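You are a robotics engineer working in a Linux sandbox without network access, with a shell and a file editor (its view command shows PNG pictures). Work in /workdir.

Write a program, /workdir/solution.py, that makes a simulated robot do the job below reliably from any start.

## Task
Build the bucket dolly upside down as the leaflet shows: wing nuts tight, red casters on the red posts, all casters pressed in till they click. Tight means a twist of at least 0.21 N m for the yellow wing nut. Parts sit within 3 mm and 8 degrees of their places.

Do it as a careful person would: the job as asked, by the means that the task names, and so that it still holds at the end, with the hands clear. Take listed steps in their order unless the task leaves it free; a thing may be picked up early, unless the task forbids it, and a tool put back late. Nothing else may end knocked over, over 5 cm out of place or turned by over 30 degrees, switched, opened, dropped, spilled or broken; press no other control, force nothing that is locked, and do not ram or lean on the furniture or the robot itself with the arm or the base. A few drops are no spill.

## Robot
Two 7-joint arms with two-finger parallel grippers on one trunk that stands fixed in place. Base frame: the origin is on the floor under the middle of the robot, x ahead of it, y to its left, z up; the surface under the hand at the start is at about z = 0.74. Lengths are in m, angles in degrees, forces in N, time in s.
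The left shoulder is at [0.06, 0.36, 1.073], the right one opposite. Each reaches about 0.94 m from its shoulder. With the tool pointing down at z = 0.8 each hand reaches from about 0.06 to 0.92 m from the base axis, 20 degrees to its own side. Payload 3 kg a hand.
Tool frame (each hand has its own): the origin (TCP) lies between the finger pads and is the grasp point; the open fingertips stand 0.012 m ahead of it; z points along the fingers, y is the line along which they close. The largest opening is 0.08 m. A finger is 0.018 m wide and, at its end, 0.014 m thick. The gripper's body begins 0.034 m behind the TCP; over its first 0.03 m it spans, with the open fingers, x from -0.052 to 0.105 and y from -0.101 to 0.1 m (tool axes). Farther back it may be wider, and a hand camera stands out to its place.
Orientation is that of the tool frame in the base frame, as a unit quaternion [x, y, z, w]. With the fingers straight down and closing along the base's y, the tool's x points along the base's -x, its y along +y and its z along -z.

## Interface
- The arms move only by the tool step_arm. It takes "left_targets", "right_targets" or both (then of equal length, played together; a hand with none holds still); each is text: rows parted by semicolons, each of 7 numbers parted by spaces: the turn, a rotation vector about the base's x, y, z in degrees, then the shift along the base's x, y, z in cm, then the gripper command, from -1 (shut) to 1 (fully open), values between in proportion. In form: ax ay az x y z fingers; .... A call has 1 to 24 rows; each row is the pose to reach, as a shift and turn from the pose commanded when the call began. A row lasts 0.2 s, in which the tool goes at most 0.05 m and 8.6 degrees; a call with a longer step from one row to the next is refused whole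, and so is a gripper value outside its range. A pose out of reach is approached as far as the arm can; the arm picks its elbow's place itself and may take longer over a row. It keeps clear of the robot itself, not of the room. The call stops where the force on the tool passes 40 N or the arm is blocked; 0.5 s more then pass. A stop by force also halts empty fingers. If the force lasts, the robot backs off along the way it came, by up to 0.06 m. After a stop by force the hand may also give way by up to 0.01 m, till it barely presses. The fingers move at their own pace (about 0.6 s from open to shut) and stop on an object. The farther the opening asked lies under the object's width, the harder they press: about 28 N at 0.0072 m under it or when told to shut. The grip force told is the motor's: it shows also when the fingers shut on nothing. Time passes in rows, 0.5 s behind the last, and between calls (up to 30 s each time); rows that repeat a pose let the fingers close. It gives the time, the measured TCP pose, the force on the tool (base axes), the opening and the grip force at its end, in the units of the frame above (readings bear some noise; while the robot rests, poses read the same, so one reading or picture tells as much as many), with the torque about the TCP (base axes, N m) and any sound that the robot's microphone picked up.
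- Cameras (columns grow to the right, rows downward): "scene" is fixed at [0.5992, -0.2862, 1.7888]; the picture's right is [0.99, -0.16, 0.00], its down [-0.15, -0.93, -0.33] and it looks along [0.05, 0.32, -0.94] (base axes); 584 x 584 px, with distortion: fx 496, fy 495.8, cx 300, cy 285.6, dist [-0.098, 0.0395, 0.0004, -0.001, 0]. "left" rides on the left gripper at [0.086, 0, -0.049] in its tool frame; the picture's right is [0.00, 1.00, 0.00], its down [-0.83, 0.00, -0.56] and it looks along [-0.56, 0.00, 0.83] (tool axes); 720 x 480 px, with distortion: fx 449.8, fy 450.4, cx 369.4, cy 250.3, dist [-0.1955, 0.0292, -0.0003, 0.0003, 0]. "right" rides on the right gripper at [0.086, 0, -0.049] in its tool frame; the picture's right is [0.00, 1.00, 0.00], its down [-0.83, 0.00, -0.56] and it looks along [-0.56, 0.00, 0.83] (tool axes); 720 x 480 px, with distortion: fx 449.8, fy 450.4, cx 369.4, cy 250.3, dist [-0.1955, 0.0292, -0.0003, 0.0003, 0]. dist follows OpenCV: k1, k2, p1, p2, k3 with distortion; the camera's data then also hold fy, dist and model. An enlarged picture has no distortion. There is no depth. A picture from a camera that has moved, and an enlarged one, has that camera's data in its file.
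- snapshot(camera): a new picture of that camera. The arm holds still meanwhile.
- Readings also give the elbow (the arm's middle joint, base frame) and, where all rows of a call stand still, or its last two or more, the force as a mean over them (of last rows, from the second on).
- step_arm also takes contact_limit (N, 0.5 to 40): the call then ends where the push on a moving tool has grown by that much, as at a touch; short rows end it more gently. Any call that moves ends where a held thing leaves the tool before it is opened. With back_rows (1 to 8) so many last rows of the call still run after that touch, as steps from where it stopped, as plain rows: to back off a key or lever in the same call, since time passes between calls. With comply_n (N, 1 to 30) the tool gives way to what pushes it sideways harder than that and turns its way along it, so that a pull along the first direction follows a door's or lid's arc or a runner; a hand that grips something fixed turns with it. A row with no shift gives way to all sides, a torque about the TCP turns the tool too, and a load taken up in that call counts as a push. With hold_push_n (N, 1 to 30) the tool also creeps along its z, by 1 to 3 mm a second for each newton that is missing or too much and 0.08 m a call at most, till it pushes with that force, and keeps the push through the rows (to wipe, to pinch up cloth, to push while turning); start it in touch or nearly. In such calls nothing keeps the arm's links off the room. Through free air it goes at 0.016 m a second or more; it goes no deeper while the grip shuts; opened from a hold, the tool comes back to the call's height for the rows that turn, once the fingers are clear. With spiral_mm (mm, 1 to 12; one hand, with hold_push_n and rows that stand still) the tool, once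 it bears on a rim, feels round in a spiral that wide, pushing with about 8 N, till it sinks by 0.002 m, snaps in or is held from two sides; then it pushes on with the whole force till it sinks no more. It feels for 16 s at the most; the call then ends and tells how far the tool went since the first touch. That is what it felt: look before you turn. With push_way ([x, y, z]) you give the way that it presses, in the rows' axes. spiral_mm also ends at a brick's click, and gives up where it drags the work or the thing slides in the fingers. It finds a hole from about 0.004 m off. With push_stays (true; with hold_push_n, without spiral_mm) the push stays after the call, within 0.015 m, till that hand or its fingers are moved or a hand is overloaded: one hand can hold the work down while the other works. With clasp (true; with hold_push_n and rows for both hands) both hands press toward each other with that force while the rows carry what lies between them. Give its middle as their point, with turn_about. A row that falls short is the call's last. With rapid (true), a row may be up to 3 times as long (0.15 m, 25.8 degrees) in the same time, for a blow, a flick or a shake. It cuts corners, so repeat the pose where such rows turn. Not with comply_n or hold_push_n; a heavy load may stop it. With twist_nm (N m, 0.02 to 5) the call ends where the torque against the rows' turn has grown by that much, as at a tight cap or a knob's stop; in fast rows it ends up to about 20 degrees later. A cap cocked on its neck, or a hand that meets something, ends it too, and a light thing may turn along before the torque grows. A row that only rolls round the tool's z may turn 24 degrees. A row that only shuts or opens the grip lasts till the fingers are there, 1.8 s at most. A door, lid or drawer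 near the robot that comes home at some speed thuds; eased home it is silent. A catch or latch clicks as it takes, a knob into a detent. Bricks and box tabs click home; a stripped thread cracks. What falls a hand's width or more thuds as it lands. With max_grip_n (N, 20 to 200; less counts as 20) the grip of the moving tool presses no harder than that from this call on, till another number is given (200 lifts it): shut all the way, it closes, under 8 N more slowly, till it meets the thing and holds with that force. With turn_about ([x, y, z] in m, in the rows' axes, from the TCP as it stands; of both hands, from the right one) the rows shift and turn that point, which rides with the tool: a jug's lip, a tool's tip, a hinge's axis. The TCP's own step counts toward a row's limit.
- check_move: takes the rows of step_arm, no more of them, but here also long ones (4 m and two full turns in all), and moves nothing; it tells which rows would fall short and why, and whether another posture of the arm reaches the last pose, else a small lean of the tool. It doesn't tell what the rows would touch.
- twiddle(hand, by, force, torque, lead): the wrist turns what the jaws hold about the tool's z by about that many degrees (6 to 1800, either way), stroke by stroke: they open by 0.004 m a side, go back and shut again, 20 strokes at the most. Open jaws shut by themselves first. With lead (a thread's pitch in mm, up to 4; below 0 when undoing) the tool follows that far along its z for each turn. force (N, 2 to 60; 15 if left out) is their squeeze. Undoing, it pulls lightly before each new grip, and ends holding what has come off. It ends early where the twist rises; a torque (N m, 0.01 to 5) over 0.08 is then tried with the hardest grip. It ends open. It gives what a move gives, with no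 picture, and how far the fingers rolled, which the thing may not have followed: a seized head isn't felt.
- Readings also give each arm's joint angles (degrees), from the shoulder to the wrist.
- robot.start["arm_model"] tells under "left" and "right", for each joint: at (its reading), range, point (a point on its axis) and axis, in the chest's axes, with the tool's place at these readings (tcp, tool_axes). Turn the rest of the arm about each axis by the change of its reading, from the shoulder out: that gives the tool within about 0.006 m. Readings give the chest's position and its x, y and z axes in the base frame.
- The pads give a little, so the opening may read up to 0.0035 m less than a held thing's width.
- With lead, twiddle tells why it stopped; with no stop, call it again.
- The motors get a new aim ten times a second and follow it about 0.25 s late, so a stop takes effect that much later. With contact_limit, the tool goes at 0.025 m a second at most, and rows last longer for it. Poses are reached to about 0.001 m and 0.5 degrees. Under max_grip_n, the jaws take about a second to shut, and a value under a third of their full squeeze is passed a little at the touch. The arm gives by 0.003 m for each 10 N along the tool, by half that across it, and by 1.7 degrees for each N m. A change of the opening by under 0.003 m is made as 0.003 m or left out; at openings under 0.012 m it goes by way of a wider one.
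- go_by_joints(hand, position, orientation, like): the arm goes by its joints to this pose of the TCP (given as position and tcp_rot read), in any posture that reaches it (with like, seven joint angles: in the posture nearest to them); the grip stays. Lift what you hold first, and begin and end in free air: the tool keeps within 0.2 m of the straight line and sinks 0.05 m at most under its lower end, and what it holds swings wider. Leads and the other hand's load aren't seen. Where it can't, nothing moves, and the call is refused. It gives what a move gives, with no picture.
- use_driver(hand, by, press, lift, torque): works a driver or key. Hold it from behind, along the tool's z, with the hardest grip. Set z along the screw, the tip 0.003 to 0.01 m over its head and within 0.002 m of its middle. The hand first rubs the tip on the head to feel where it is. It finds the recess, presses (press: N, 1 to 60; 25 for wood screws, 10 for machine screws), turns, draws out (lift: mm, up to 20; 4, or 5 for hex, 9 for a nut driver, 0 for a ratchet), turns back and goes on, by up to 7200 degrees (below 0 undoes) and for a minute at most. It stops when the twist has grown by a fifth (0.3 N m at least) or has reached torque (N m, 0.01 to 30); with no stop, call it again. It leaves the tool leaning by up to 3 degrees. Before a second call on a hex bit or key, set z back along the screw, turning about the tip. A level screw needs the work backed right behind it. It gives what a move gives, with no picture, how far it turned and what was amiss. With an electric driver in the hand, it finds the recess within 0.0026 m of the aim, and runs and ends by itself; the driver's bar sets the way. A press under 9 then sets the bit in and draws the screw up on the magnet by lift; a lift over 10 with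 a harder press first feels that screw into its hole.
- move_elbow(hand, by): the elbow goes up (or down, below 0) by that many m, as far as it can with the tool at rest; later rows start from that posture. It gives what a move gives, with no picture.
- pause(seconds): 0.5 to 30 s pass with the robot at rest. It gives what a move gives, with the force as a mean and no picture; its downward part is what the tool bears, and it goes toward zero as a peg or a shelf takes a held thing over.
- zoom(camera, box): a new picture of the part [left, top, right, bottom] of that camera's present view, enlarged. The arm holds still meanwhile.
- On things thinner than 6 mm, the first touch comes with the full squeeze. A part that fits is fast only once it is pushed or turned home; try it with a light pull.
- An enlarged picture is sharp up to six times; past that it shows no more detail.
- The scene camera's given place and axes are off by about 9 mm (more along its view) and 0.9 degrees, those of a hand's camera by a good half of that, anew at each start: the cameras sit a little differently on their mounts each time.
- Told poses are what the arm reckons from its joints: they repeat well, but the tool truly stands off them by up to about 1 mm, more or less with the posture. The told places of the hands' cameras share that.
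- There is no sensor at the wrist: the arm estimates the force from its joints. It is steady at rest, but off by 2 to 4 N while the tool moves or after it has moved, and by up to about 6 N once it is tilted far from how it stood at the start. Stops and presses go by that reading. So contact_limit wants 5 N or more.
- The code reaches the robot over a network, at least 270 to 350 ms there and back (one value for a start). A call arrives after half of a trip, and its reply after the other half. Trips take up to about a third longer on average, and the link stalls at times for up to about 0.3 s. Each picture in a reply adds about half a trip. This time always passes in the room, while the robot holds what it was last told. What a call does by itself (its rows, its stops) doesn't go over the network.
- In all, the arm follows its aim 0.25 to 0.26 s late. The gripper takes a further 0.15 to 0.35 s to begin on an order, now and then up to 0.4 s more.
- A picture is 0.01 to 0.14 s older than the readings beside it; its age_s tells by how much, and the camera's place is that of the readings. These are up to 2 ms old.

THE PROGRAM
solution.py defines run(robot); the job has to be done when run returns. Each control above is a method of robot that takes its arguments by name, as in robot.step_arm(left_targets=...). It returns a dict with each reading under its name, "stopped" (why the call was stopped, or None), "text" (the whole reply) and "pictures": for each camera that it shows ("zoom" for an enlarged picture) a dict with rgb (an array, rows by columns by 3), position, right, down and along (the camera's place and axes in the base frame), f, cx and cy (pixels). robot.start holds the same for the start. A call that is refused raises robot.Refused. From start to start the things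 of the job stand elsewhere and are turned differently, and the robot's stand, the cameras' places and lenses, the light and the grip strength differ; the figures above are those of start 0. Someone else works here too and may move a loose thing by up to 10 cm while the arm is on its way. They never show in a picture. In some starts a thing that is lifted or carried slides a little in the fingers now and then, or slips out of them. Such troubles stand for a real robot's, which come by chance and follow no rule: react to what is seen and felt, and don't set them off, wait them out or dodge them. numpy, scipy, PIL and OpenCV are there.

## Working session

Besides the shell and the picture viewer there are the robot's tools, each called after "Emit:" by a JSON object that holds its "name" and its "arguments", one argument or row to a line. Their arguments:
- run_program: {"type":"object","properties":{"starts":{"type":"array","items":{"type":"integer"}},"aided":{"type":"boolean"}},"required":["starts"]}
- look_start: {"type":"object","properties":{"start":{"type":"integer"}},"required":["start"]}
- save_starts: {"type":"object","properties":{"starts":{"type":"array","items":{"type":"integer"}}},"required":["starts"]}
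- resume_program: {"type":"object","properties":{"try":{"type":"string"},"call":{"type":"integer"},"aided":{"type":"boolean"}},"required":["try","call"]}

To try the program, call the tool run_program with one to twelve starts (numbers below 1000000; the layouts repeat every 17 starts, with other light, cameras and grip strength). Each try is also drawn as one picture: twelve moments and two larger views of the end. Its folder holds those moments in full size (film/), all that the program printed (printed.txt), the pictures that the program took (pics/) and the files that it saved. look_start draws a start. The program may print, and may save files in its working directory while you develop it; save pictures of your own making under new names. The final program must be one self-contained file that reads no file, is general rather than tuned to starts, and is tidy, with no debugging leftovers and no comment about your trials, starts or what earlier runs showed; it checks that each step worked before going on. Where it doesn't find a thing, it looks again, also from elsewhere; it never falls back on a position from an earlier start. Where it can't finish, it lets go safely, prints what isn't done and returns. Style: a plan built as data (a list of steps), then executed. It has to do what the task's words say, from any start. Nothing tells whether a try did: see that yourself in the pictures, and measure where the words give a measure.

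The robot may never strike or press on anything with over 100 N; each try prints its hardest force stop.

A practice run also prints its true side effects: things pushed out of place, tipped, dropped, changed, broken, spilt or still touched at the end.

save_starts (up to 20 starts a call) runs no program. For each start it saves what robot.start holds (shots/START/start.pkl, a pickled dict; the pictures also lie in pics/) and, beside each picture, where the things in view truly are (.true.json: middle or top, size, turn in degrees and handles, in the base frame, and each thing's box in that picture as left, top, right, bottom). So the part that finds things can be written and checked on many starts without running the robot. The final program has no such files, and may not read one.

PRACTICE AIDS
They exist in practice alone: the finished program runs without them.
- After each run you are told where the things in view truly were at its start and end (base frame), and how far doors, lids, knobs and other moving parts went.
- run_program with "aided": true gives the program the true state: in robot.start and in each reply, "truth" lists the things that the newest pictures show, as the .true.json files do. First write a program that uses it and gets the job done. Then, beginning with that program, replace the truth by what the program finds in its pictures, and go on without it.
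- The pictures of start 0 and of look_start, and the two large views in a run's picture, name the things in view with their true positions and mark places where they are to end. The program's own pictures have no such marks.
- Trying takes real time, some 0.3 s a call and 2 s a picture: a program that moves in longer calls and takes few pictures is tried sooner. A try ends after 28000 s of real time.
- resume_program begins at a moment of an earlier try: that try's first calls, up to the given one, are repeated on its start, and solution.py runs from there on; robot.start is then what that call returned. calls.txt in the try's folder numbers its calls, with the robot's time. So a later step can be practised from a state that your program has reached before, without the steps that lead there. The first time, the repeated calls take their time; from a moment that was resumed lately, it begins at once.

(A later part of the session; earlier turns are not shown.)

```bash
cd /workdir; cat src/c_*.py src/d_*.py src/e_*.py
```

```text
# ---------------------------------------------------------------- the kit (sizes in mm; z is each part's axis)

DECK = 36 * MM
POST_TOP = 66 * MM
BRACE_ARM = 5.6 * MM
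WHEEL = np.array([13, 0, 36.2]) * MM
POSTS = [shift(*135 * MM * toward(90 + 72 * k)) for k in range(5)]
POST_COLOURS = ("blue", "blue", "red", "red", "blue")
STUDS = [shift(*58 * MM * toward(90 + 120 * k)) for k in range(3)]
PEGS = [shift(x * MM, y * MM) for x, y in ((-130, 50), (-130, 0), (-130, -50), (-80, 50), (-80, 0))]
CUPS = [shift(64 * MM * k, 8 * MM) for k in range(-2, 3)]


def base_shape():
    solids = [lathe([(116.4, 0), (116.4, 35.8)], "blue", sides=60)]
    for k, (at, colour) in enumerate(zip(POSTS, POST_COLOURS)):
        solids += [lathe([(16.8, 35.8), (16.8, 66)], colour, at, 24), bore(9.5, 64.9, colour, at),
                   lathe([(18.9, 28.6), (18.9, 35.8)], "blue", at, 20),
                   block((108, 135), (-18.9, 18.9), (28.6, 35.8), "blue", spin(Z, 90 + 72 * k)),
                   block((82, 119), (-2, 2), (35.8, 44), "blue", spin(Z, 90 + 72 * k))]
    solids += [lathe([(2.4, 35.8), (2.4, 54), (1.8, 54.6)], "grey", at, 12) for at in STUDS]
    return Shape(solids, 3)


def brace_shape():
    solids = [lathe([(18, 0), (18, 21), (16, 23)], "grey")]
    for k, at in enumerate(STUDS):
        solids += [block((8, 58), (-7.7, 7.7), (0, 5.6), "grey", spin(Z, 90 + 120 * k)),
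                   lathe([(11.6, 0), (11.6, 5.6)], "grey", at, 24), bore(3.7, 5.6, "grey", at)]
    return Shape(solids, 2)


def nut_shape():
    wing = [(6.5, 1.7), (10.9, 1.7), (15, 8.7), (15, 18.3), (9, 18.3), (6.5, 12.3)]
    solids = [lathe([(8, 0), (8, 12.2)], "yellow"), bore(3.35, 12.3, "yellow")]
    return Shape(solids + [prism(wing, -1.95, 1.95, "yellow", spin(Z, a) @ spin(X, 90)) for a in (0, 180)], 1)


def socket_shape():
    return Shape([lathe([(8.3, 0), (9, 0.8), (9, 25)], "white"), lathe([(13, 25), (13, 31.8)], "white"),
                  bore(5.5, 30.9, "white")], 1.3)


def caster_shape(colour):
    axle = shift(*WHEEL) @ spin(X, 90)
    plate = [(-12.8, 8.2), (15, 8.2), (21, 37.1), (17.1, 42.9), (8.9, 42.9), (5.2, 37.1)]
    return Shape([lathe([(21, -10), (25, -6), (25, 6), (21, 10)], colour, axle, 32),
                  lathe([(4.1, -28), (5, -26.5), (5, -1)], "grey", sides=14), lathe([(15, -1), (16, 0), (16, 8.2)], "grey"),
                  lathe([(3.6, -15), (3.6, 15)], "grey", axle, 10),
                  prism(plate, 11.6, 14, "grey", spin(X, 90)), prism(plate, -14, -11.6, "grey", spin(X, 90))], 2)


def tray_shape(long, wide, colour, fittings):
    walls = [block((2 - a, a - 2), (b - 2.3, b), (0, 12), colour, spin(Z, angle))
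             for angle, (a, b) in zip((0, 90, 180, 270), 2 * [(long / 2, wide / 2), (wide / 2, long / 2)])]
    floor = block((2.3 - long / 2, long / 2 - 2.3), (2.3 - wide / 2, wide / 2 - 2.3), (0, 4), colour)
    return Shape([floor] + walls + fittings, 4)


def socket_tray_shape():
    return tray_shape(319.5, 169.5, "grey", [lathe([(4, 4), (4, 15)], "grey", at, 12) for at in PEGS])


def caster_tray_shape():
    cups = [(lathe([(11.7, 4), (11.7, 34)], "teal", at, 20), bore(5.7, 34, "teal", at)) for at in CUPS]
    return tray_shape(319.5, 109.5, "teal", list(itertools.chain(*cups)))


SHAPES = {"base": base_shape(), "socket tray": socket_tray_shape(), "caster tray": caster_tray_shape(),
          "brace": brace_shape(), "nut": nut_shape(), "socket": socket_shape(),
          "red caster": caster_shape("red"), "grey caster": caster_shape("grey")}


@dataclass(eq=False)
class Seat:
    """A place that takes a part. The heights count from where the part ends."""
    name: str
    kind: str
    at: np.ndarray
    turns: tuple
    mouth: float
    rests_at: float
    let_go_at: float


ANY_TURN = tuple(range(0, 360, 15))
BRACE_SEATS = [Seat("the brace", "brace", shift(z=DECK), (0, 120, 240), 19 * MM, 0, 3 * MM)]
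NUT_SEATS = [Seat(f"wing nut {k + 1}", "nut", at @ shift(z=DECK + BRACE_ARM), ANY_TURN[:12], 13 * MM, 6.5 * MM, 7.5 * MM)
             for k, at in enumerate(STUDS)]
SOCKET_SEATS = [Seat(f"socket {k + 1}", "socket", at @ shift(z=42.3 * MM), (0,), 24 * MM, 0, 9 * MM)
                for k, at in enumerate(POSTS)]
CASTER_SEATS = [Seat(f"caster {k + 1}", "red caster" if colour == "red" else "grey caster", at @ shift(z=75 * MM),
                     ANY_TURN, 27 * MM, 1.5 * MM, 10 * MM) for k, (at, colour) in enumerate(zip(POSTS, POST_COLOURS))]
CUP_SEATS = [Seat("a cup", "", at @ shift(z=35 * MM), ANY_TURN, 27 * MM, 0, 10 * MM) for at in CUPS]
OPEN_FLOOR = Seat("a free spot", "", np.eye(4), (0,), 0, 0, 2 * MM)
LAST_RESORT = Seat("a free spot", "", np.eye(4), (0,), 15 * MM, 0, 20 * MM)
SEATS = BRACE_SEATS + NUT_SEATS + SOCKET_SEATS + CASTER_SEATS
BENEATH = dict(zip(NUT_SEATS + CASTER_SEATS, 3 * BRACE_SEATS + SOCKET_SEATS))

DOWN = np.diag([-1.0, 1.0, -1.0])
Grasp = namedtuple("Grasp", "at width cost")
Kind = namedtuple("Kind", "count rests tumbled set_down symmetries grasps spans")


def grasps(point, width, closings, pitches, back, cost=0.0, within=np.eye(4)):
    """Tool poses on a part: closing along its y turned by each closing, pitched about that line, from both sides."""
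    rotations = [turn(Z, closing + side) @ turn(Y, pitch) @ DOWN
                 for closing, side, pitch in itertools.product(closings, (0, 180), pitches)]
    return [Grasp(within @ pose(r, (np.array(point) - back * r[:, 2]) * MM), width * MM, cost) for r in rotations]


def span_of(point, width, closing):
    """A line across a part between two faces that the fingers can pinch."""
    return Grasp(pose(aligning(Y, closing), np.array(point) * MM), width * MM, 0.0)


def lying(tilts, rolls):
    """Ways to lie, each with the turn about the vertical after which it looks the same."""
    return [(turn(X, angle) @ turn(Z, roll), 360) for angle in tilts for roll in rolls]


def either_way(*angles):
    return sorted({sign * angle for angle in angles for sign in (-1, 1)})


def caster_kind(count):
    by_axle = grasps((9, 0, 33), 30, [0], either_way(0, 10, 20, 30, 45, 60, 75, 90, 105), 3)
    by_tread = [grasp for about in (-20, 0, 20, 40) for grasp in
                grasps((0, 0, 0), 50, [90], either_way(35, 40, 45, 50, 60, 75, 90, 105, 120, 135), 4,
                       0.3 + abs(about) / 60, shift(*WHEEL) @ spin(Y, about))]
    by_stem = grasps((0, 0, -13), 10, range(0, 180, 30), either_way(60, 75, 90, 105, 120, 135), 4, 1.5)
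    rests = lying([0], [0]) + lying((80, 96, 114), either_way(0, 25, 55, 90, 125, 155) + [180])
    spans = ([span_of((9, 0, 33), 30, Y)] + [span_of(WHEEL / MM + 17 * turn(Y, -angle) @ X, 20, Y) for angle in (0, 45, 90, 135)]
             + [span_of((13, y, 36.2), 50, turn(Y, angle) @ X) for y in (-4, 0, 4) for angle in range(-60, 61, 15)]
             + [span_of((13, y, 30.6), 61.2, Z) for y in (-4, 0, 4)]
             + [span_of((0, 0, z), width, toward(angle)) for z, width in ((4, 32), (-12, 10), (-21, 10)) for angle in ANY_TURN[:12:2]])
    set_down = [turn(X, 91), turn(X, -91), turn(Y, 59), turn(Y, -97.7)]
    return Kind(count, rests, lying((55, 140), range(0, 360, 45)), set_down, [0], by_axle + by_tread + by_stem, spans)


def nut_kind():
    pitches = either_way(0, 10, 20, 30, 45, 60, 75, 90, 110, 130, 150, 165) + [180]
    holds = [grasp for back in (8, 10, 12.5) for grasp in
             grasps((0, 0, 9), 16, [0], pitches, back, (back - 8) / 6) + grasps((0, 0, 12), 30, [90], pitches, back, back / 6)]
    spans = [span_of((0, 0, 8), 16, Y), span_of((0, 0, 14), 30, X)] + [span_of((x, 0, 14), 4, Y) for x in (-12, 12)]
    return Kind(3, [(np.eye(3), 180)], lying((45, 70, 90, 115, 140, 175), range(0, 180, 30)),
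                [np.eye(3), turn(X, 90)], [0, 180], holds, spans)


def socket_kind():
    pitches = either_way(0, 10, 20, 30, 40, 47, 60, 75, 90, 110, 130, 140, 160) + [180]
    by_flange = grasps((0, 0, 28), 26, [0], pitches, 7)
    by_body = grasps((0, 0, 10), 18, [0], [p for p in pitches if abs(p) >= 90], 7, 0.5)
    spans = ([span_of((0, 0, z), width, toward(angle)) for z, width in ((28.5, 26), (12, 18)) for angle in ANY_TURN[:12]]
             + [span_of(7 * toward(angle) + 16 * Z, 32, Z) for angle in ANY_TURN[::2]])
    return Kind(5, [(np.eye(3), 1)], lying((81, 100), [0]) + [(turn(X, 180), 1)], [np.eye(3), turn(X, 81)],
                ANY_TURN, by_flange + by_body, spans)


def brace_kind():
    by_hub = grasps((0, 0, 18), 36, range(0, 180, 15), either_way(0, 10, 20, 30, 40), 4)
    spans = ([span_of((0, 0, 15), 36, toward(angle)) for angle in ANY_TURN[:12]]
             + [span_of(38 * toward(angle + 90) + 3 * Z, 15.4, toward(angle)) for angle in (0, 120, 240)])
    return Kind(1, [(np.eye(3), 120)], lying((12,), range(0, 120, 30)), [np.eye(3)], [0], by_hub, spans)


KINDS = {"brace": brace_kind(), "socket": socket_kind(), "nut": nut_kind(),
         "red caster": caster_kind(2), "grey caster": caster_kind(3)}
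POST_GRASPS = [grasp for at in POSTS for grasp in grasps((0, 0, 58), 33.6, range(0, 180, 15), either_way(0, 12, 24), 3, 0, at)]
SKEWS = [(np.eye(4), 0)] + [(spin(unit(axis), sign * angle), angle / 12) for sign in (-1, 1)
                            for axis, angle in ((X, 15), (Z, 15), (Z, 35), (Z + X, 20), (Z - X, 20))]
PAD_SPOTS = [(x, z) for x in (-6, 0, 6) for z in (0, 4, 7.5, 10, 13.5, 17)]


@functools.cache
def makeshift_grasps(kind):
    """Less firm holds for a part that lies awkwardly: at the pads' edges, or askew so that closing turns the part.

    Gives the tool's poses on the part before and after closing, the widths before and after, and the costs."""
    points, columns = evenly(SHAPES[kind].points, 600), []
    sides = np.array([spin(Y, angle) for angle in range(0, 360, 10)])
    for span, (x, z) in itertools.product(KINDS[kind].spans, PAD_SPOTS):
        spot = shift(-x * MM, 0, -z * MM)
        square, usable = span.at @ sides @ spot, True
        for skew, cost in SKEWS:
            tools = span.at @ sides @ skew @ spot
            u, v, w = np.moveaxis((points - tools[:, None, :3, 3]) @ tools[:, :3, :3], 2, 0)
            between = (np.abs(u) < 10 * MM) & (w < 12.5 * MM)
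            low, high = np.where(between, v, 0).min(axis=1), np.where(between, v, 0).max(axis=1)
            if cost == 0:
                usable = ((high - low < span.width + MM) & (high - low > 0.94 * span.width * (z > 12))
                          & ~((np.abs(u) < 0.025) & (w < -0.03)).any(axis=1))
            tools[:, :3, 3] += (low + high)[:, None] / 2 * tools[:, :3, 1]
            keep = usable & (high - low < 0.073)
            for flip in (np.eye(4), spin(Z, 180)):
                columns.append((tools[keep] @ flip, square[keep] @ flip, np.maximum(high - low, span.width)[keep],
                                np.full(keep.sum(), span.width), np.full(keep.sum(), cost + 2 * (z / 10) ** 2 + abs(x) / 8)))
    return [np.concatenate(column) for column in zip(*columns)]

# ---------------------------------------------------------------- pictures

def soft(value, width):
    return np.clip(0.5 + value / (2 * width), 0, 1)


class View:
    """One picture with its camera. The mount is the camera's true place within its told one."""

    def __init__(self, picture, camera):
        self.camera = camera
        axes = Rotation.from_matrix(np.array([picture[k] for k in ("right", "down", "along")]).T).as_matrix()
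        self.told = pose(axes, picture["position"])
        self.f = np.array([picture["f"], picture.get("fy", picture["f"])])
        self.centre = np.array([picture["cx"], picture["cy"]]) - 0.5
        self.dist = np.array(picture.get("dist", np.zeros(5)), float)
        self.rgb = np.asarray(picture["rgb"])
        self.size = np.array(self.rgb.shape[1::-1])
        self.smooth = cv2.GaussianBlur(self.rgb.astype(np.float32), (0, 0), 0.8)
        self.blockers = []
        self._colours = None

    @property
    def place(self):
        return self.told @ self.camera.mount

    @property
    def eye(self):
        return self.place[:3, 3]

    def pixels_of_local(self, q):
        xy = q[..., :2] / np.maximum(q[..., 2:], 1e-3)
        x, y = xy[..., 0], xy[..., 1]
        r2 = np.minimum(x * x + y * y, 2.0)
        k1, k2, p1, p2, k3 = self.dist
        gain = 1 + r2 * (k1 + r2 * (k2 + r2 * k3))
        bent = np.stack([x * gain + 2 * p1 * x * y + p2 * (r2 + 2 * x * x),
                         y * gain + p1 * (r2 + 2 * y * y) + 2 * p2 * x * y], axis=-1)
        return bent * self.f + self.centre

    def pixels(self, points):
        return self.pixels_of_local(apply(inverse(self.place), points))

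    def rays(self, pixels):
        matrix = np.array([[self.f[0], 0, self.centre[0]], [0, self.f[1], self.centre[1]], [0, 0, 1]])
        xy = cv2.undistortPointsIter(np.asarray(pixels, float).reshape(-1, 1, 2), matrix, self.dist, None, None,
                                     (cv2.TERM_CRITERIA_COUNT, 30, 0)).reshape(-1, 2)
        return unit(np.c_[xy, np.ones(len(xy))]) @ self.place[:3, :3].T

    def on_level(self, pixels, height):
        rays = self.rays(pixels)
        return self.eye + rays * ((height - self.eye[2]) / np.minimum(rays[:, 2], -1e-3))[:, None]

    def inside(self, pixels, border=2):
        return np.all((pixels >= border) & (pixels <= self.size - 1 - border), axis=-1)

    def shows(self, points):
        """Which points no blocker hides."""
        free = np.ones(len(points), bool)
        for shape, at in self.blockers:
            free[free] = ~shape.hides(apply(inverse(at), points[free]), apply(inverse(at), self.eye), 1.5 * MM)
        return free

    def pixel_size(self, point):
        return length(point - self.eye) / self.f[0]

    @property
    def colours(self):
        """For each pixel, how much it looks like each of COLOURS (0 to 1)."""
        if self._colours is None:
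            r, g, b = np.log(self.smooth + 10).transpose(2, 0, 1)
            warm, cool = r - g, b - g
            neutral = soft(0.15 - np.abs(warm), 0.05) * soft(cool + 0.2, 0.06) * soft(0.2 - cool, 0.05)
            maps = dict(grey=neutral, white=neutral,
                        red=soft(warm - 0.52, 0.1) * soft(cool + 0.4, 0.1),
                        blue=soft(cool - 0.27, 0.08) * soft(-warm - 0.02, 0.1),
                        yellow=soft(-cool - 0.72, 0.12) * soft(0.42 - warm, 0.08),
                        teal=soft(-warm - 0.3, 0.1) * soft(0.18 - cool, 0.06))
            self._colours = np.dstack([maps[name] for name in COLOURS])
        return self._colours


def sample(image, pixels):
    """Bilinear values of an image at a (rows, columns, 2) array of pixels."""
    pixels = np.asarray(pixels, np.float32)
    return cv2.remap(image, pixels[..., 0], pixels[..., 1], cv2.INTER_LINEAR, borderMode=cv2.BORDER_REPLICATE)


def nearest(image, pixels):
    u = np.clip(np.rint(pixels[..., 0]), 0, image.shape[1] - 1).astype(int)
    v = np.clip(np.rint(pixels[..., 1]), 0, image.shape[0] - 1).astype(int)
    return image[v, u]


# ---------------------------------------------------------------- fitting shapes to the edges in pictures

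Edges = namedtuple("Edges", "view index normal found weight in_frame")


def find_edges(view, shape, at, reach):
    """Looks across each visible edge of the shape, within reach (m), for its match in the picture."""
    index, outward = shape.seen_edges(apply(inverse(at), view.eye))
    points = apply(at, shape.points[index])
    pixels = view.pixels(points)
    keep = view.inside(pixels, 3)
    in_frame = keep.sum()
    keep[keep] = view.shows(points[keep])
    if keep.sum() < 8:
        return None
    index, outward, points, pixels = index[keep], outward[keep], points[keep], pixels[keep]
    step = view.pixels(points + 0.2 * MM * shape.along[index] @ at[:3, :3].T) - pixels
    along = unit(step)
    normal = np.c_[along[:, 1], -along[:, 0]]
    off = np.sum((view.pixels(points + 0.2 * MM * outward @ at[:3, :3].T) - pixels) * normal, axis=1)
    normal[off < 0] *= -1
    size = view.pixel_size(points.mean(axis=0))
    span = float(np.clip(reach / size, 1.6, 40))
    offsets = np.arange(-int(span) - 3, int(span) + 4)
    line = pixels[:, None] + offsets[None, :, None] * normal[:, None]
    profile = sum(sample(view.smooth, line + k * along[:, None]) for k in (-1.5, 0, 1.5)) / 3
    change = np.linalg.norm(profile[:, 2:] - profile[:, :-2], axis=2)
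    strength = change / (0.5 * profile[:, 1:-1].mean(axis=2) + 60)
    peak = (change[:, 1:-1] >= change[:, :-2]) & (change[:, 1:-1] > change[:, 2:])
    middle = offsets[2:-2]
    own = nearest(view.colours, line[:, :-4])[np.arange(len(index)), :, shape.colour[index]]
    fitting = np.where(outward.any(axis=1)[:, None], 0.35 + 0.65 * own, 1.0)
    merit = peak * np.sqrt(strength[:, 1:-1]) * fitting * np.exp(-0.5 * (middle / (0.7 * span)) ** 2)
    row, best = np.arange(len(index)), merit.argmax(axis=1)
    before, top, after = (change[row, best + k] for k in range(3))
    fine = np.clip(0.5 * (before - after) / np.minimum(before - 2 * top + after, -1e-6), -0.5, 0.5)
    weight = peak[row, best] * np.clip((strength[row, best + 1] - 0.03) / 0.12, 0, 1) * fitting[row, best]
    foreshortening = np.clip(np.linalg.norm(step, axis=1) * size / (0.2 * MM), 0, 1)
    return Edges(view, index, normal, pixels + (middle[best] + fine)[:, None] * normal,
                 np.c_[weight * foreshortening, foreshortening], in_frame)


def edge_misses(edges, points, at):
    """Pixels from each model edge to its match, and their slopes for moves of the thing and of the camera."""
    view = edges.view
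    to_camera = inverse(view.place) @ at
    local = apply(to_camera, points)
    pixels = view.pixels_of_local(local)
    slope = np.stack([np.sum((view.pixels_of_local(local + 1e-5 * axis) - pixels) * edges.normal, axis=1)
                      for axis in np.eye(3)], axis=1) / 1e-5
    own = slope @ to_camera[:3, :3]
    return (np.sum((edges.found - pixels) * edges.normal, axis=1),
            np.c_[np.cross(points, own), own], -np.c_[np.cross(local, slope), slope])


def spread(turn_degrees, shift_mm):
    """How far a pose may be off, about and along each axis."""
    return np.r_[np.radians(turn_degrees) * np.ones(3), np.asarray(shift_mm) * MM * np.ones(3)]


UPRIGHT = spread((0.02, 0.02, 60), 50)
FIXED = spread(0.005, 0.01)
ARM_ERROR = spread(0.06, 0.3)
MOUNT_ERROR = spread(0.8, 8)
COARSE = (6, 5, 4, 3, 2.5, 2, 1.5, 1.2, 1)
FINE = (2, 1.5, 1.2, 1, 0.8)


def fit(shape, at, views, reaches, doubt, axes=None, calibrate=None):
    """Moves the shape onto the edges in the views; with calibrate, that camera's mount is fitted too.

    The doubt holds for the shape's middle, in the given axes (else the base frame's)."""
    frame = expected = pose(axes, apply(at, shape.middle))
    within = inverse(frame) @ at
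    points = apply(within, shape.points)
    prior = np.r_[doubt, MOUNT_ERROR] ** -2.0
    for reach in reaches:
        matches = [e for e in (find_edges(v, shape, frame @ within, reach * MM) for v in views) if e is not None]
        for _ in range(3):
            normal = np.diag(prior)
            pull = -prior * np.r_[six_of(inverse(expected) @ frame), six_of(calibrate.mount if calibrate else pose())]
            for edges in matches:
                miss, by_thing, by_camera = edge_misses(edges, points[edges.index], frame)
                scale = max(0.8, 0.35 * reach * MM / edges.view.pixel_size(frame[:3, 3]))
                weight = edges.weight[:, 0] / (1 + (miss / scale) ** 2) ** 2 / (2 * scale) ** 2
                slopes = np.c_[by_thing, by_camera * (edges.view.camera is calibrate), by_camera]
                h, g = slopes.T @ (slopes * weight[:, None]), slopes.T @ (weight * miss)
                gain = h[:12, 12:] @ np.linalg.inv(h[12:, 12:] + np.diag(edges.view.camera.shake ** -2.0))
                normal += h[:12, :12] - gain @ h[12:, :12]
                pull += g[:12] - gain @ g[12:]
            step = np.linalg.solve(normal, pull)
            frame = frame @ small_motion(step[:6])
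            if calibrate:
                calibrate.mount = calibrate.mount @ small_motion(step[6:])
    return frame @ within


def reconcile(shape, poses, views):
    """From a thing's pose as each view of one camera alone gives it, finds that camera's mount and the one true pose."""
    points, camera = evenly(shape.points, 30), views[0].camera
    pixels = np.array([view.pixels(apply(at, points)) for at, view in zip(poses, views)])

    def placed(values):
        camera.mount = small_motion(values[:6] * MOUNT_ERROR)
        return shift(*values[6:9] * MM) @ poses[0] @ spin(Z, values[9])

    def misses(values):
        at = placed(values)
        return np.r_[(np.array([view.pixels(apply(at, points)) for view in views]) - pixels).ravel() / 3, values[:6]]

    return placed(optimize.least_squares(misses, np.zeros(10)).x)


def edge_tally(shape, at, view, tolerance=0.6):
    """How many of the shape's edge points the picture shows within the tolerance (mm), should show, and frames."""
    size = view.pixel_size(at[:3, 3])
    limit = max(0.9, tolerance * MM / size)
    edges = find_edges(view, shape, at, 2 * limit * size)
    if edges is None:
        return 0.0, 0.0, 0
    miss = edge_misses(edges, shape.points[edges.index], at)[0]
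    met = np.minimum(2 * edges.weight[:, 0], edges.weight[:, 1]) * np.exp(-0.5 * (miss / limit) ** 2)
    return met.sum(), edges.weight[:, 1].sum(), edges.in_frame


def match_quality(shape, at, view, tolerance=0.6):
    met, due, framed = edge_tally(shape, at, view, tolerance)
    return met / max(due, 0.4 * framed) if max(due, 0.4 * framed) > 15 else 0.0
```

```bash
cd /workdir; cat src/f_*.py src/g_*.py
```

```text
# ---------------------------------------------------------------- searching a picture for a shape

class Grid:
    """Square cells on a level, indexed by x and y."""

    def __init__(self, low, high, step):
        self.low, self.step = np.array(low[:2], float), step
        self.size = tuple(np.ceil((np.array(high[:2]) - self.low) / step).astype(int) + 1)

    def cells(self, points):
        index = np.rint((points[..., :2] - self.low) / self.step).astype(int)
        return np.clip(index[..., 0], 0, self.size[0] - 1), np.clip(index[..., 1], 0, self.size[1] - 1)

    def points(self, height):
        x, y = np.meshgrid(*(self.low[k] + self.step * np.arange(self.size[k]) for k in (0, 1)), indexing="ij")
        return np.dstack([x, y, np.full(x.shape, height)])

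    def disc(self, radius):
        return cv2.getStructuringElement(cv2.MORPH_ELLIPSE, (2 * int(round(radius / self.step)) + 1,) * 2)


TABLE = 0.74
ROOM = Grid((0.2, -0.95), (1.3, 0.95), 2 * MM)
SLANTS = 8


def edge_responses(picture):
    """For each of SLANTS directions, how well an edge that runs that way shows at or beside each cell."""
    slopes = [cv2.Sobel(picture, cv2.CV_32F, *order, scale=0.25) for order in ((0, 1), (1, 0))]
    strongest = np.argmax(slopes[0] ** 2 + slopes[1] ** 2, axis=2)[..., None]
    dx, dy = (np.take_along_axis(slope, strongest, axis=2)[..., 0] for slope in slopes)
    strength = np.clip((np.hypot(dx, dy) / (0.5 * picture.mean(axis=2) + 60) - 0.03) / 0.14, 0, 1)
    across = np.arctan2(dy, dx)
    sharp = [np.float32(strength * np.sin(across - np.pi * k / SLANTS) ** 4) for k in range(SLANTS)]
    return np.array([0.5 * (s + cv2.dilate(s, np.ones((3, 3)))) for s in sharp])


def on_plane(points, eye, level):
    return eye + (points - eye) * ((level - eye[2]) / (points[..., 2:] - eye[2]))


def templates(shape, rotations, cores, eye, level, grid):
    """For the shape at each pose, which map to read at which cell beside its core's: edges, then faces."""
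    lines = np.argmax(np.einsum("tij,ti->tj", rotations, eye - cores) @ SIGHT_LINES.T, axis=1)
    used, which = np.unique(lines, return_inverse=True)
    edge, along, face, colour = (np.array(column)[which] for column in zip(*(shape.sight(k) for k in used)))
    turned = rotations.transpose(0, 2, 1)
    edge, face = ((points - shape.core) @ turned + cores[:, None] for points in (edge, face))
    run = on_plane(edge + MM * along @ turned, eye, level) - on_plane(edge, eye, level)
    slant = np.rint(np.arctan2(run[..., 1], run[..., 0]) * SLANTS / np.pi).astype(int) % SLANTS
    centre = on_plane(cores[:1], eye, level)

    def flat_index(layer, points):
        offset = np.rint((on_plane(points, eye, level) - centre) / grid.step).astype(int)
        return (layer * grid.size[0] + offset[..., 0]) * grid.size[1] + offset[..., 1]

    return flat_index(slant, edge), flat_index(SLANTS + colour, face)


def grouped(cells, side):
    """The cells' indices, square by square."""
    squares = (cells // max(side, 4)) @ (10000, 1)
    return [np.flatnonzero(squares == square) for square in np.unique(squares)]


def candidates(view, shape, rests, floor, centre, span, free, table, count):
    """The likeliest poses of the shape within span of the centre, resting on the floor in one of these ways.

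    Its core must lie on a free cell of the room, and what shows beside the table counts for little."""
    step = float(np.clip(shape.radius / 25, MM, 4 * MM))
    rotations = np.array([turn(Z, yaw) @ rest for rest, period in rests
                          for yaw in np.arange(0, period, np.degrees(3 * step / shape.radius))])
    heights = floor - ((shape.corners - shape.core) @ rotations[:, 2].T).min(axis=0)
    level, border = float(np.median(heights)), 2.5 * shape.radius
    grid = Grid(centre - span - border, centre + span + border, step)
    points = grid.points(level)
    pixels = view.pixels(points)
    framed = view.inside(pixels) * (0.3 + 0.7 * table[ROOM.cells(on_plane(points, view.eye, TABLE))])
    blur = max(0.4 * step / view.pixel_size(centre), 0.1)
    picture = sample(cv2.GaussianBlur(view.smooth, (0, 0), blur), pixels)
    maps = np.float32(np.vstack([edge_responses(picture), nearest(view.colours, pixels).transpose(2, 0, 1)]) * framed)
    window = (int(0.6 * shape.radius / step),) * 2
    likely = ((cv2.blur(maps[SLANTS + shape.solids[0].colour], window) > 0.3) & (free[ROOM.cells(points)] > 0)
              & (cv2.blur(maps[:SLANTS].max(axis=0), (2 * window[0],) * 2) > 0.06)
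              & (np.abs(points - centre)[..., :2].max(axis=2) < span))
    cells = np.argwhere(likely)
    if len(rotations) > 400:
        cells = cells[cells.sum(axis=1) % 2 == 0]
    scored = []
    for patch in grouped(cells, 0.07 * length(view.eye - centre) / step):
        spots, flat = points[tuple(cells[patch].T)], cells[patch] @ (grid.size[1], 1)
        cores = on_plane(spots.mean(axis=0), view.eye, heights[:, None])
        edges, faces = (sum(maps.take(column[:, None] + flat, mode="clip") for column in index.T) / index.shape[1]
                        for index in templates(shape, rotations, cores, view.eye, level, grid))
        scores = edges * (0.2 + 0.8 * faces)
        for part in grouped(cells[patch], shape.radius / step):
            for best in np.argsort(-scores[:, part].max(axis=1))[:20]:
                k = part[scores[best, part].argmax()]
                scored.append((scores[best, k], on_plane(spots[k], view.eye, heights[best]), rotations[best]))
    chosen = []
    for _, core, rotation in sorted(scored, key=lambda entry: -entry[0]):
        at = pose(rotation, core - rotation @ shape.core)
        near = [p for p in chosen if length(apply(p, shape.core) - core) < 0.4 * shape.radius]
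        if len(near) < 4 and all(turn_between(p, at) > 25 for p in near):
            chosen.append(at)
        if len(chosen) == count:
            break
    return chosen


def sight_of(shape, at, view):
    return shape.sight(int(np.argmax(SIGHT_LINES @ (apply(inverse(at), view.eye) - shape.middle))))


def colour_match(shape, at, view):
    """How much the shape's faces have their own colours in the picture."""
    sight = sight_of(shape, at, view)
    points = apply(at, sight.face)
    pixels = view.pixels(points)
    keep = view.inside(pixels) & view.shows(points)
    return float(nearest(view.colours, pixels)[keep, sight.colour[keep]].mean()) if keep.sum() > 2 else 0.8


def likeness(shape, at, view):
    return match_quality(shape, at, view) * min(1.0, 0.3 + colour_match(shape, at, view))


def fit_held(shape, expected, tool, view):
    """The pose of a part in the fingers, where it may have slid or turned from the expected one."""
    def weighed(start, reaches, doubt, bar=0.35, bonus=0.0):
        at = fit(shape, start, [view], reaches, doubt, tool[:3, :3])
        met, due, _ = edge_tally(shape, at, view)
        return met - bar * due + bonus - turn_between(at, expected) / 30, at

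    def turned(at, axis, angle, drop=0.0):
        return weighed(shift(z=-drop) @ tool @ spin(axis, angle) @ inverse(tool) @ at, COARSE, spread((4, 5, 4), (6, 1, 6)))

    options = [weighed(expected, COARSE[3:], spread((1.5, 2.5, 1.5), (1.2, 0.5, 1.2)), 0.3, 1.5)]
    options += [turned(expected, Y, angle, drop) for angle in either_way(0, 10, 22, 38, 60) for drop in (0, 6 * MM)]
    for count in (4, 2, 1, 0):
        options.sort(key=lambda option: -option[0])
        if likeness(shape, options[0][1], view) > 0.8:
            break
        options += [turned(at, axis, angle) for _, at in options[:count] for axis in (X, Y, Z) for angle in (-9, 9)]
    return options[0][1]

# ---------------------------------------------------------------- the arms

class Trouble(Exception):
    """Something went wrong that another attempt may mend."""


CAMERA_IN_TOOL = pose(np.array([Y, unit([-0.8273, 0, -0.5619]), unit([-0.5619, 0, 0.8273])]).T, (0.086, 0, -0.0488))
UPPER_ARM, FOREARM, FOREARM_KINK, WRIST_OFFSET, WRIST_TO_TOOL = 0.3266, 0.3928, np.radians(12.1), 0.088, 0.207
TWIST_MIDDLE, TWIST_RANGE = -45.0, 158.0
WIDEST = 0.08
ROW_SHIFT, ROW_TURN, ROW_ROLL, MOST_ROWS = 0.045, 8.0, 22.6, 21

FINGER = Shape([prism([(0, -34), (27, -34), (27, -24), (14, 12), (0, 12)], -9.5, 9.5, "grey", pose(np.array([Y, Z, X]).T))], 10)

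Posture = namedtuple("Posture", "wrist forearm hinge slack bend twist")


def pointing(yaw, lean=(0.0, 0.0)):
    """The tool turned by yaw about the vertical, then leant by so many degrees toward x and y."""
    return turn((lean[1], -lean[0], 0), 1) @ turn(Z, yaw) @ DOWN


def yaw_and_lean(tool):
    z = tool[:3, 2]
    return heading(aligning(z, -Z) @ -tool[:3, 0]), unit(z[:2]) * angle_between(z, -Z)


def straight(start, goal, stride=ROW_SHIFT):
    """Poses a row apart that lead from start to goal."""
    count = int(np.ceil(max(length(goal[:3, 3] - start[:3, 3]) / stride, turn_between(start, goal) / ROW_TURN, 1)))
    return [blend(start, goal, (k + 1) / count) for k in range(count)]


def near(a, b, distance, degrees):
    return length(a[:3, 3] - b[:3, 3]) < distance and turn_between(a, b) < degrees


class Camera:
    def __init__(self, name, shake):
        self.name, self.shake = name, shake
        self.mount = np.eye(4)

    def take(self, robot, box=None):
        if box is None:
            return View(robot.snapshot(camera=self.name)["pictures"][self.name], self)
        return View(robot.zoom(camera=self.name, box=[int(v) for v in box])["pictures"]["zoom"], self)


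class Arm:
    def __init__(self, robot, name):
        self.robot, self.name = robot, name
        self.side = 1 if name == "left" else -1
        self.shoulder = np.array([0.06, 0.36 * self.side, 1.073])
        self.parking = pose(pointing(50 * self.side), (0.3, 0.65 * self.side, 1.08))
        self.camera = Camera(name, ARM_ERROR)
        self.snaps = 0
        self.note(robot.start)
        self.opening = WIDEST
        self.parked_joints = None

    def note(self, reply):
        self.pose = pose(Rotation.from_quat(reply[self.name + "_tcp_rot"]).as_matrix(), reply[self.name + "_position"])
        self.measured = self.pose
        self.width = reply[self.name + "_width"]
        self.squeeze = reply[self.name + "_gripper_force"]
        self.force = np.array(reply[self.name + "_ft_force"])
        self.joints = np.array(reply[self.name + "_joint angles"])
        self.snaps += any(sound in str(reply.get("heard", "")) for sound in ("snap", "click"))

    def posture(self, tools, swivel=0.0):
        """With the elbow up or swivelled aside: the wrist's place and axes, the reach to spare, the wrist's bend and twist."""
        x, z = tools[..., :3, 0], tools[..., :3, 2]
        flange = tools[..., :3, 3] - WRIST_TO_TOOL * z
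        forearm = unit(flange - self.shoulder)
        for _ in range(5):
            ahead = unit(forearm - np.sum(forearm * z, axis=-1, keepdims=True) * z)
            wrist = flange - WRIST_OFFSET * ahead
            span = np.linalg.norm(wrist - self.shoulder, axis=-1, keepdims=True)
            along = (wrist - self.shoulder) / span
            cosine = (FOREARM ** 2 + span ** 2 - UPPER_ARM ** 2) / (2 * FOREARM * span)
            dip = np.arccos(np.clip(cosine, -1, 1)) + FOREARM_KINK
            up = unit(Z - along[..., 2:] * along)
            if swivel:
                up = np.cos(swivel) * up + np.sin(swivel) * np.cross(along, up)
            forearm = np.cos(dip) * along - np.sin(dip) * up
        bend = np.degrees(np.arcsin(np.clip(np.sum(forearm * ahead, axis=-1), -1, 1)))
        outward = np.sum(ahead * unit((flange - self.shoulder) * (1, 1, 0)), axis=-1)
        twist = self.side * np.degrees(np.arctan2(np.sum(np.cross(ahead, x) * z, axis=-1), -np.sum(ahead * x, axis=-1)))
        return Posture(wrist, forearm, np.cross(ahead, z), UPPER_ARM + FOREARM - span[..., 0],
                       np.where(outward > -0.2, bend, -bend), wrapped(twist - TWIST_MIDDLE))

    def reaches(self, tools, spare=0.0):
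        posture = self.posture(tools)
        return ((posture.slack > (3 + spare) * MM) & (posture.bend > 10 + 2 * spare)
                & (np.abs(posture.twist) < TWIST_RANGE - 2 * spare))

    def inward(self, point):
        return unit((self.shoulder - point) * (1, 1, 0))

    def raised(self, tool, height):
        """The tool at that height or above, drawn in as far as the reach demands."""
        if height <= tool[2, 3]:
            return tool
        tool = shift(z=height - tool[2, 3]) @ tool
        return shift(*max(0.0, 1.2 * (4 * MM - self.posture(tool).slack)) * self.inward(tool[:3, 3])) @ tool

    def fingers(self):
        """The fingers as shapes that hide things from the camera."""
        return [(FINGER, self.pose @ spin(Z, angle) @ shift(y=self.width / 2)) for angle in (0, 180)]

    @staticmethod
    def rows_text(steps):
        return "; ".join(" ".join(f"{v:.4f}" for v in (*rotation, *(100 * np.asarray(move)), 2 * opening / WIDEST - 1))
                         for rotation, move, opening in steps)

    def steps_to(self, poses):
        return [(Rotation.from_matrix(p[:3, :3] @ self.pose[:3, :3].T).as_rotvec(degrees=True),
                 p[:3, 3] - self.pose[:3, 3], self.opening) for p in poses]

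    def play(self, steps, **options):
        """Runs rows of (turn, shift, opening); tells whether a limit that was asked for ended them."""
        rotation, move, opening = steps[-1]
        aim = pose(turn(rotation, 1) @ self.pose[:3, :3], self.pose[:3, 3] + move)
        reply = self.robot.step_arm(**{self.name + "_targets": self.rows_text(steps)}, **options)
        self.note(reply)
        self.opening = opening
        stopped = reply["stopped"] or ""
        if "out of reach" in reply["text"]:
            raise Trouble(f"the {self.name} arm fell short")
        if stopped and "asked" not in stopped and "twist_nm" not in options:
            raise Trouble(stopped)
        if not stopped and "hold_push_n" not in options and near(self.pose, aim, 2.5 * MM, 2):
            self.pose = aim
        return bool(stopped)

    def follow(self, poses):
        """Goes along the poses through free air, and makes sure that it got there."""
        for part in np.array_split(np.array(poses), int(np.ceil(len(poses) / MOST_ROWS))):
            rows = [row for a, b in zip([self.pose, *part], part) for row in ([b] if near(a, b, 0.0495, 8.5) else straight(a, b))]
            if len(rows) > MOST_ROWS + 3:
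                self.follow(rows)
            else:
                self.play(self.steps_to(rows))
            if not near(self.pose, part[-1], 0.012, 5):
                raise Trouble(f"the {self.name} hand was held up")

    def home_in(self, goal):
        """Makes up for what the last move missed."""
        self.pose = self.measured
        if not near(self.pose, goal, 0.5 * MM, 0.5):
            self.go(goal)

    def go(self, goal, stride=ROW_SHIFT):
        self.follow(straight(self.pose, goal, stride))

    def go_by_joints(self, goal, like=None):
        options = {} if like is None else {"like": [float(angle) for angle in like]}
        self.note(self.robot.go_by_joints(hand=self.name, position=goal[:3, 3].tolist(),
                                          orientation=Rotation.from_matrix(goal[:3, :3]).as_quat().tolist(), **options))

    def feel(self, goal, limit=8.0):
        """Goes to the goal until it meets something; tells how far short it stayed."""
        for _ in range(5):
            before = length(goal[:3, 3] - self.pose[:3, 3])
            if not self.play(self.steps_to(straight(self.pose, goal, max(0.005, before / MOST_ROWS))), contact_limit=limit):
                return 0.0
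            left = length(goal[:3, 3] - self.pose[:3, 3])
            if left < 1.2 * MM or before - left < 1.5 * MM:
                break
        return left

    def grip(self, opening):
        self.play([(np.zeros(3), np.zeros(3), float(np.clip(opening, 0, WIDEST)))])

    @staticmethod
    def roll_steps(start, end, opening, rise=(0.0, 0.0), rate=ROW_ROLL):
        """Rows that turn the upright tool from one angle and height to another."""
        shares = np.linspace(0, 1, int(np.ceil(abs(end - start) / rate + 1e-6)) + 1)[1:]
        return [((start + k * (end - start)) * Z, (rise[0] + k * (rise[1] - rise[0])) * Z, opening) for k in shares]

    def look(self):
        view = self.camera.take(self.robot)
        self.pose = view.told @ inverse(CAMERA_IN_TOOL)
        return view

    def facing(self, point, distance, yaw, lean=(0.0, 0.0)):
        """The tool pose at which the hand's camera looks at the point from that far."""
        rotation = pointing(yaw, lean)
        return pose(rotation, point - rotation @ (distance * CAMERA_IN_TOOL[:3, 2] + CAMERA_IN_TOOL[:3, 3]))

    def swings(self, start, goal):
        """Ways from start to goal for which the arm's joints suffice: direct or drawn in, either way round."""
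        (yaw, lean), (last_yaw, last_lean) = yaw_and_lean(start), yaw_and_lean(goal)
        short = wrapped(last_yaw - yaw)
        for swing, drawn_in in itertools.product((short, short - np.copysign(360, short)), (0, 0.03, 0.06, 0.15)):
            way = goal[:3, 3] - start[:3, 3]
            count = int(np.ceil(max((length(way) + 2 * drawn_in) / ROW_SHIFT,
                                    np.hypot(swing, length(last_lean - lean)) / ROW_TURN, 1)))
            poses = []
            for share in np.linspace(0, 1, count + 1):
                at, bulge = start[:3, 3] + share * way, np.sin(np.pi * share)
                at = at + drawn_in * bulge * self.inward(at)
                leaning = (lean + share * (last_lean - lean)) * (1 - bulge * min(drawn_in / 0.1, 1))
                poses.append(pose(pointing(yaw + share * swing, leaning), at))
            if count == 1 or self.reaches(np.array(poses[1:-1]), -2).all():
                yield np.array(poses)
```

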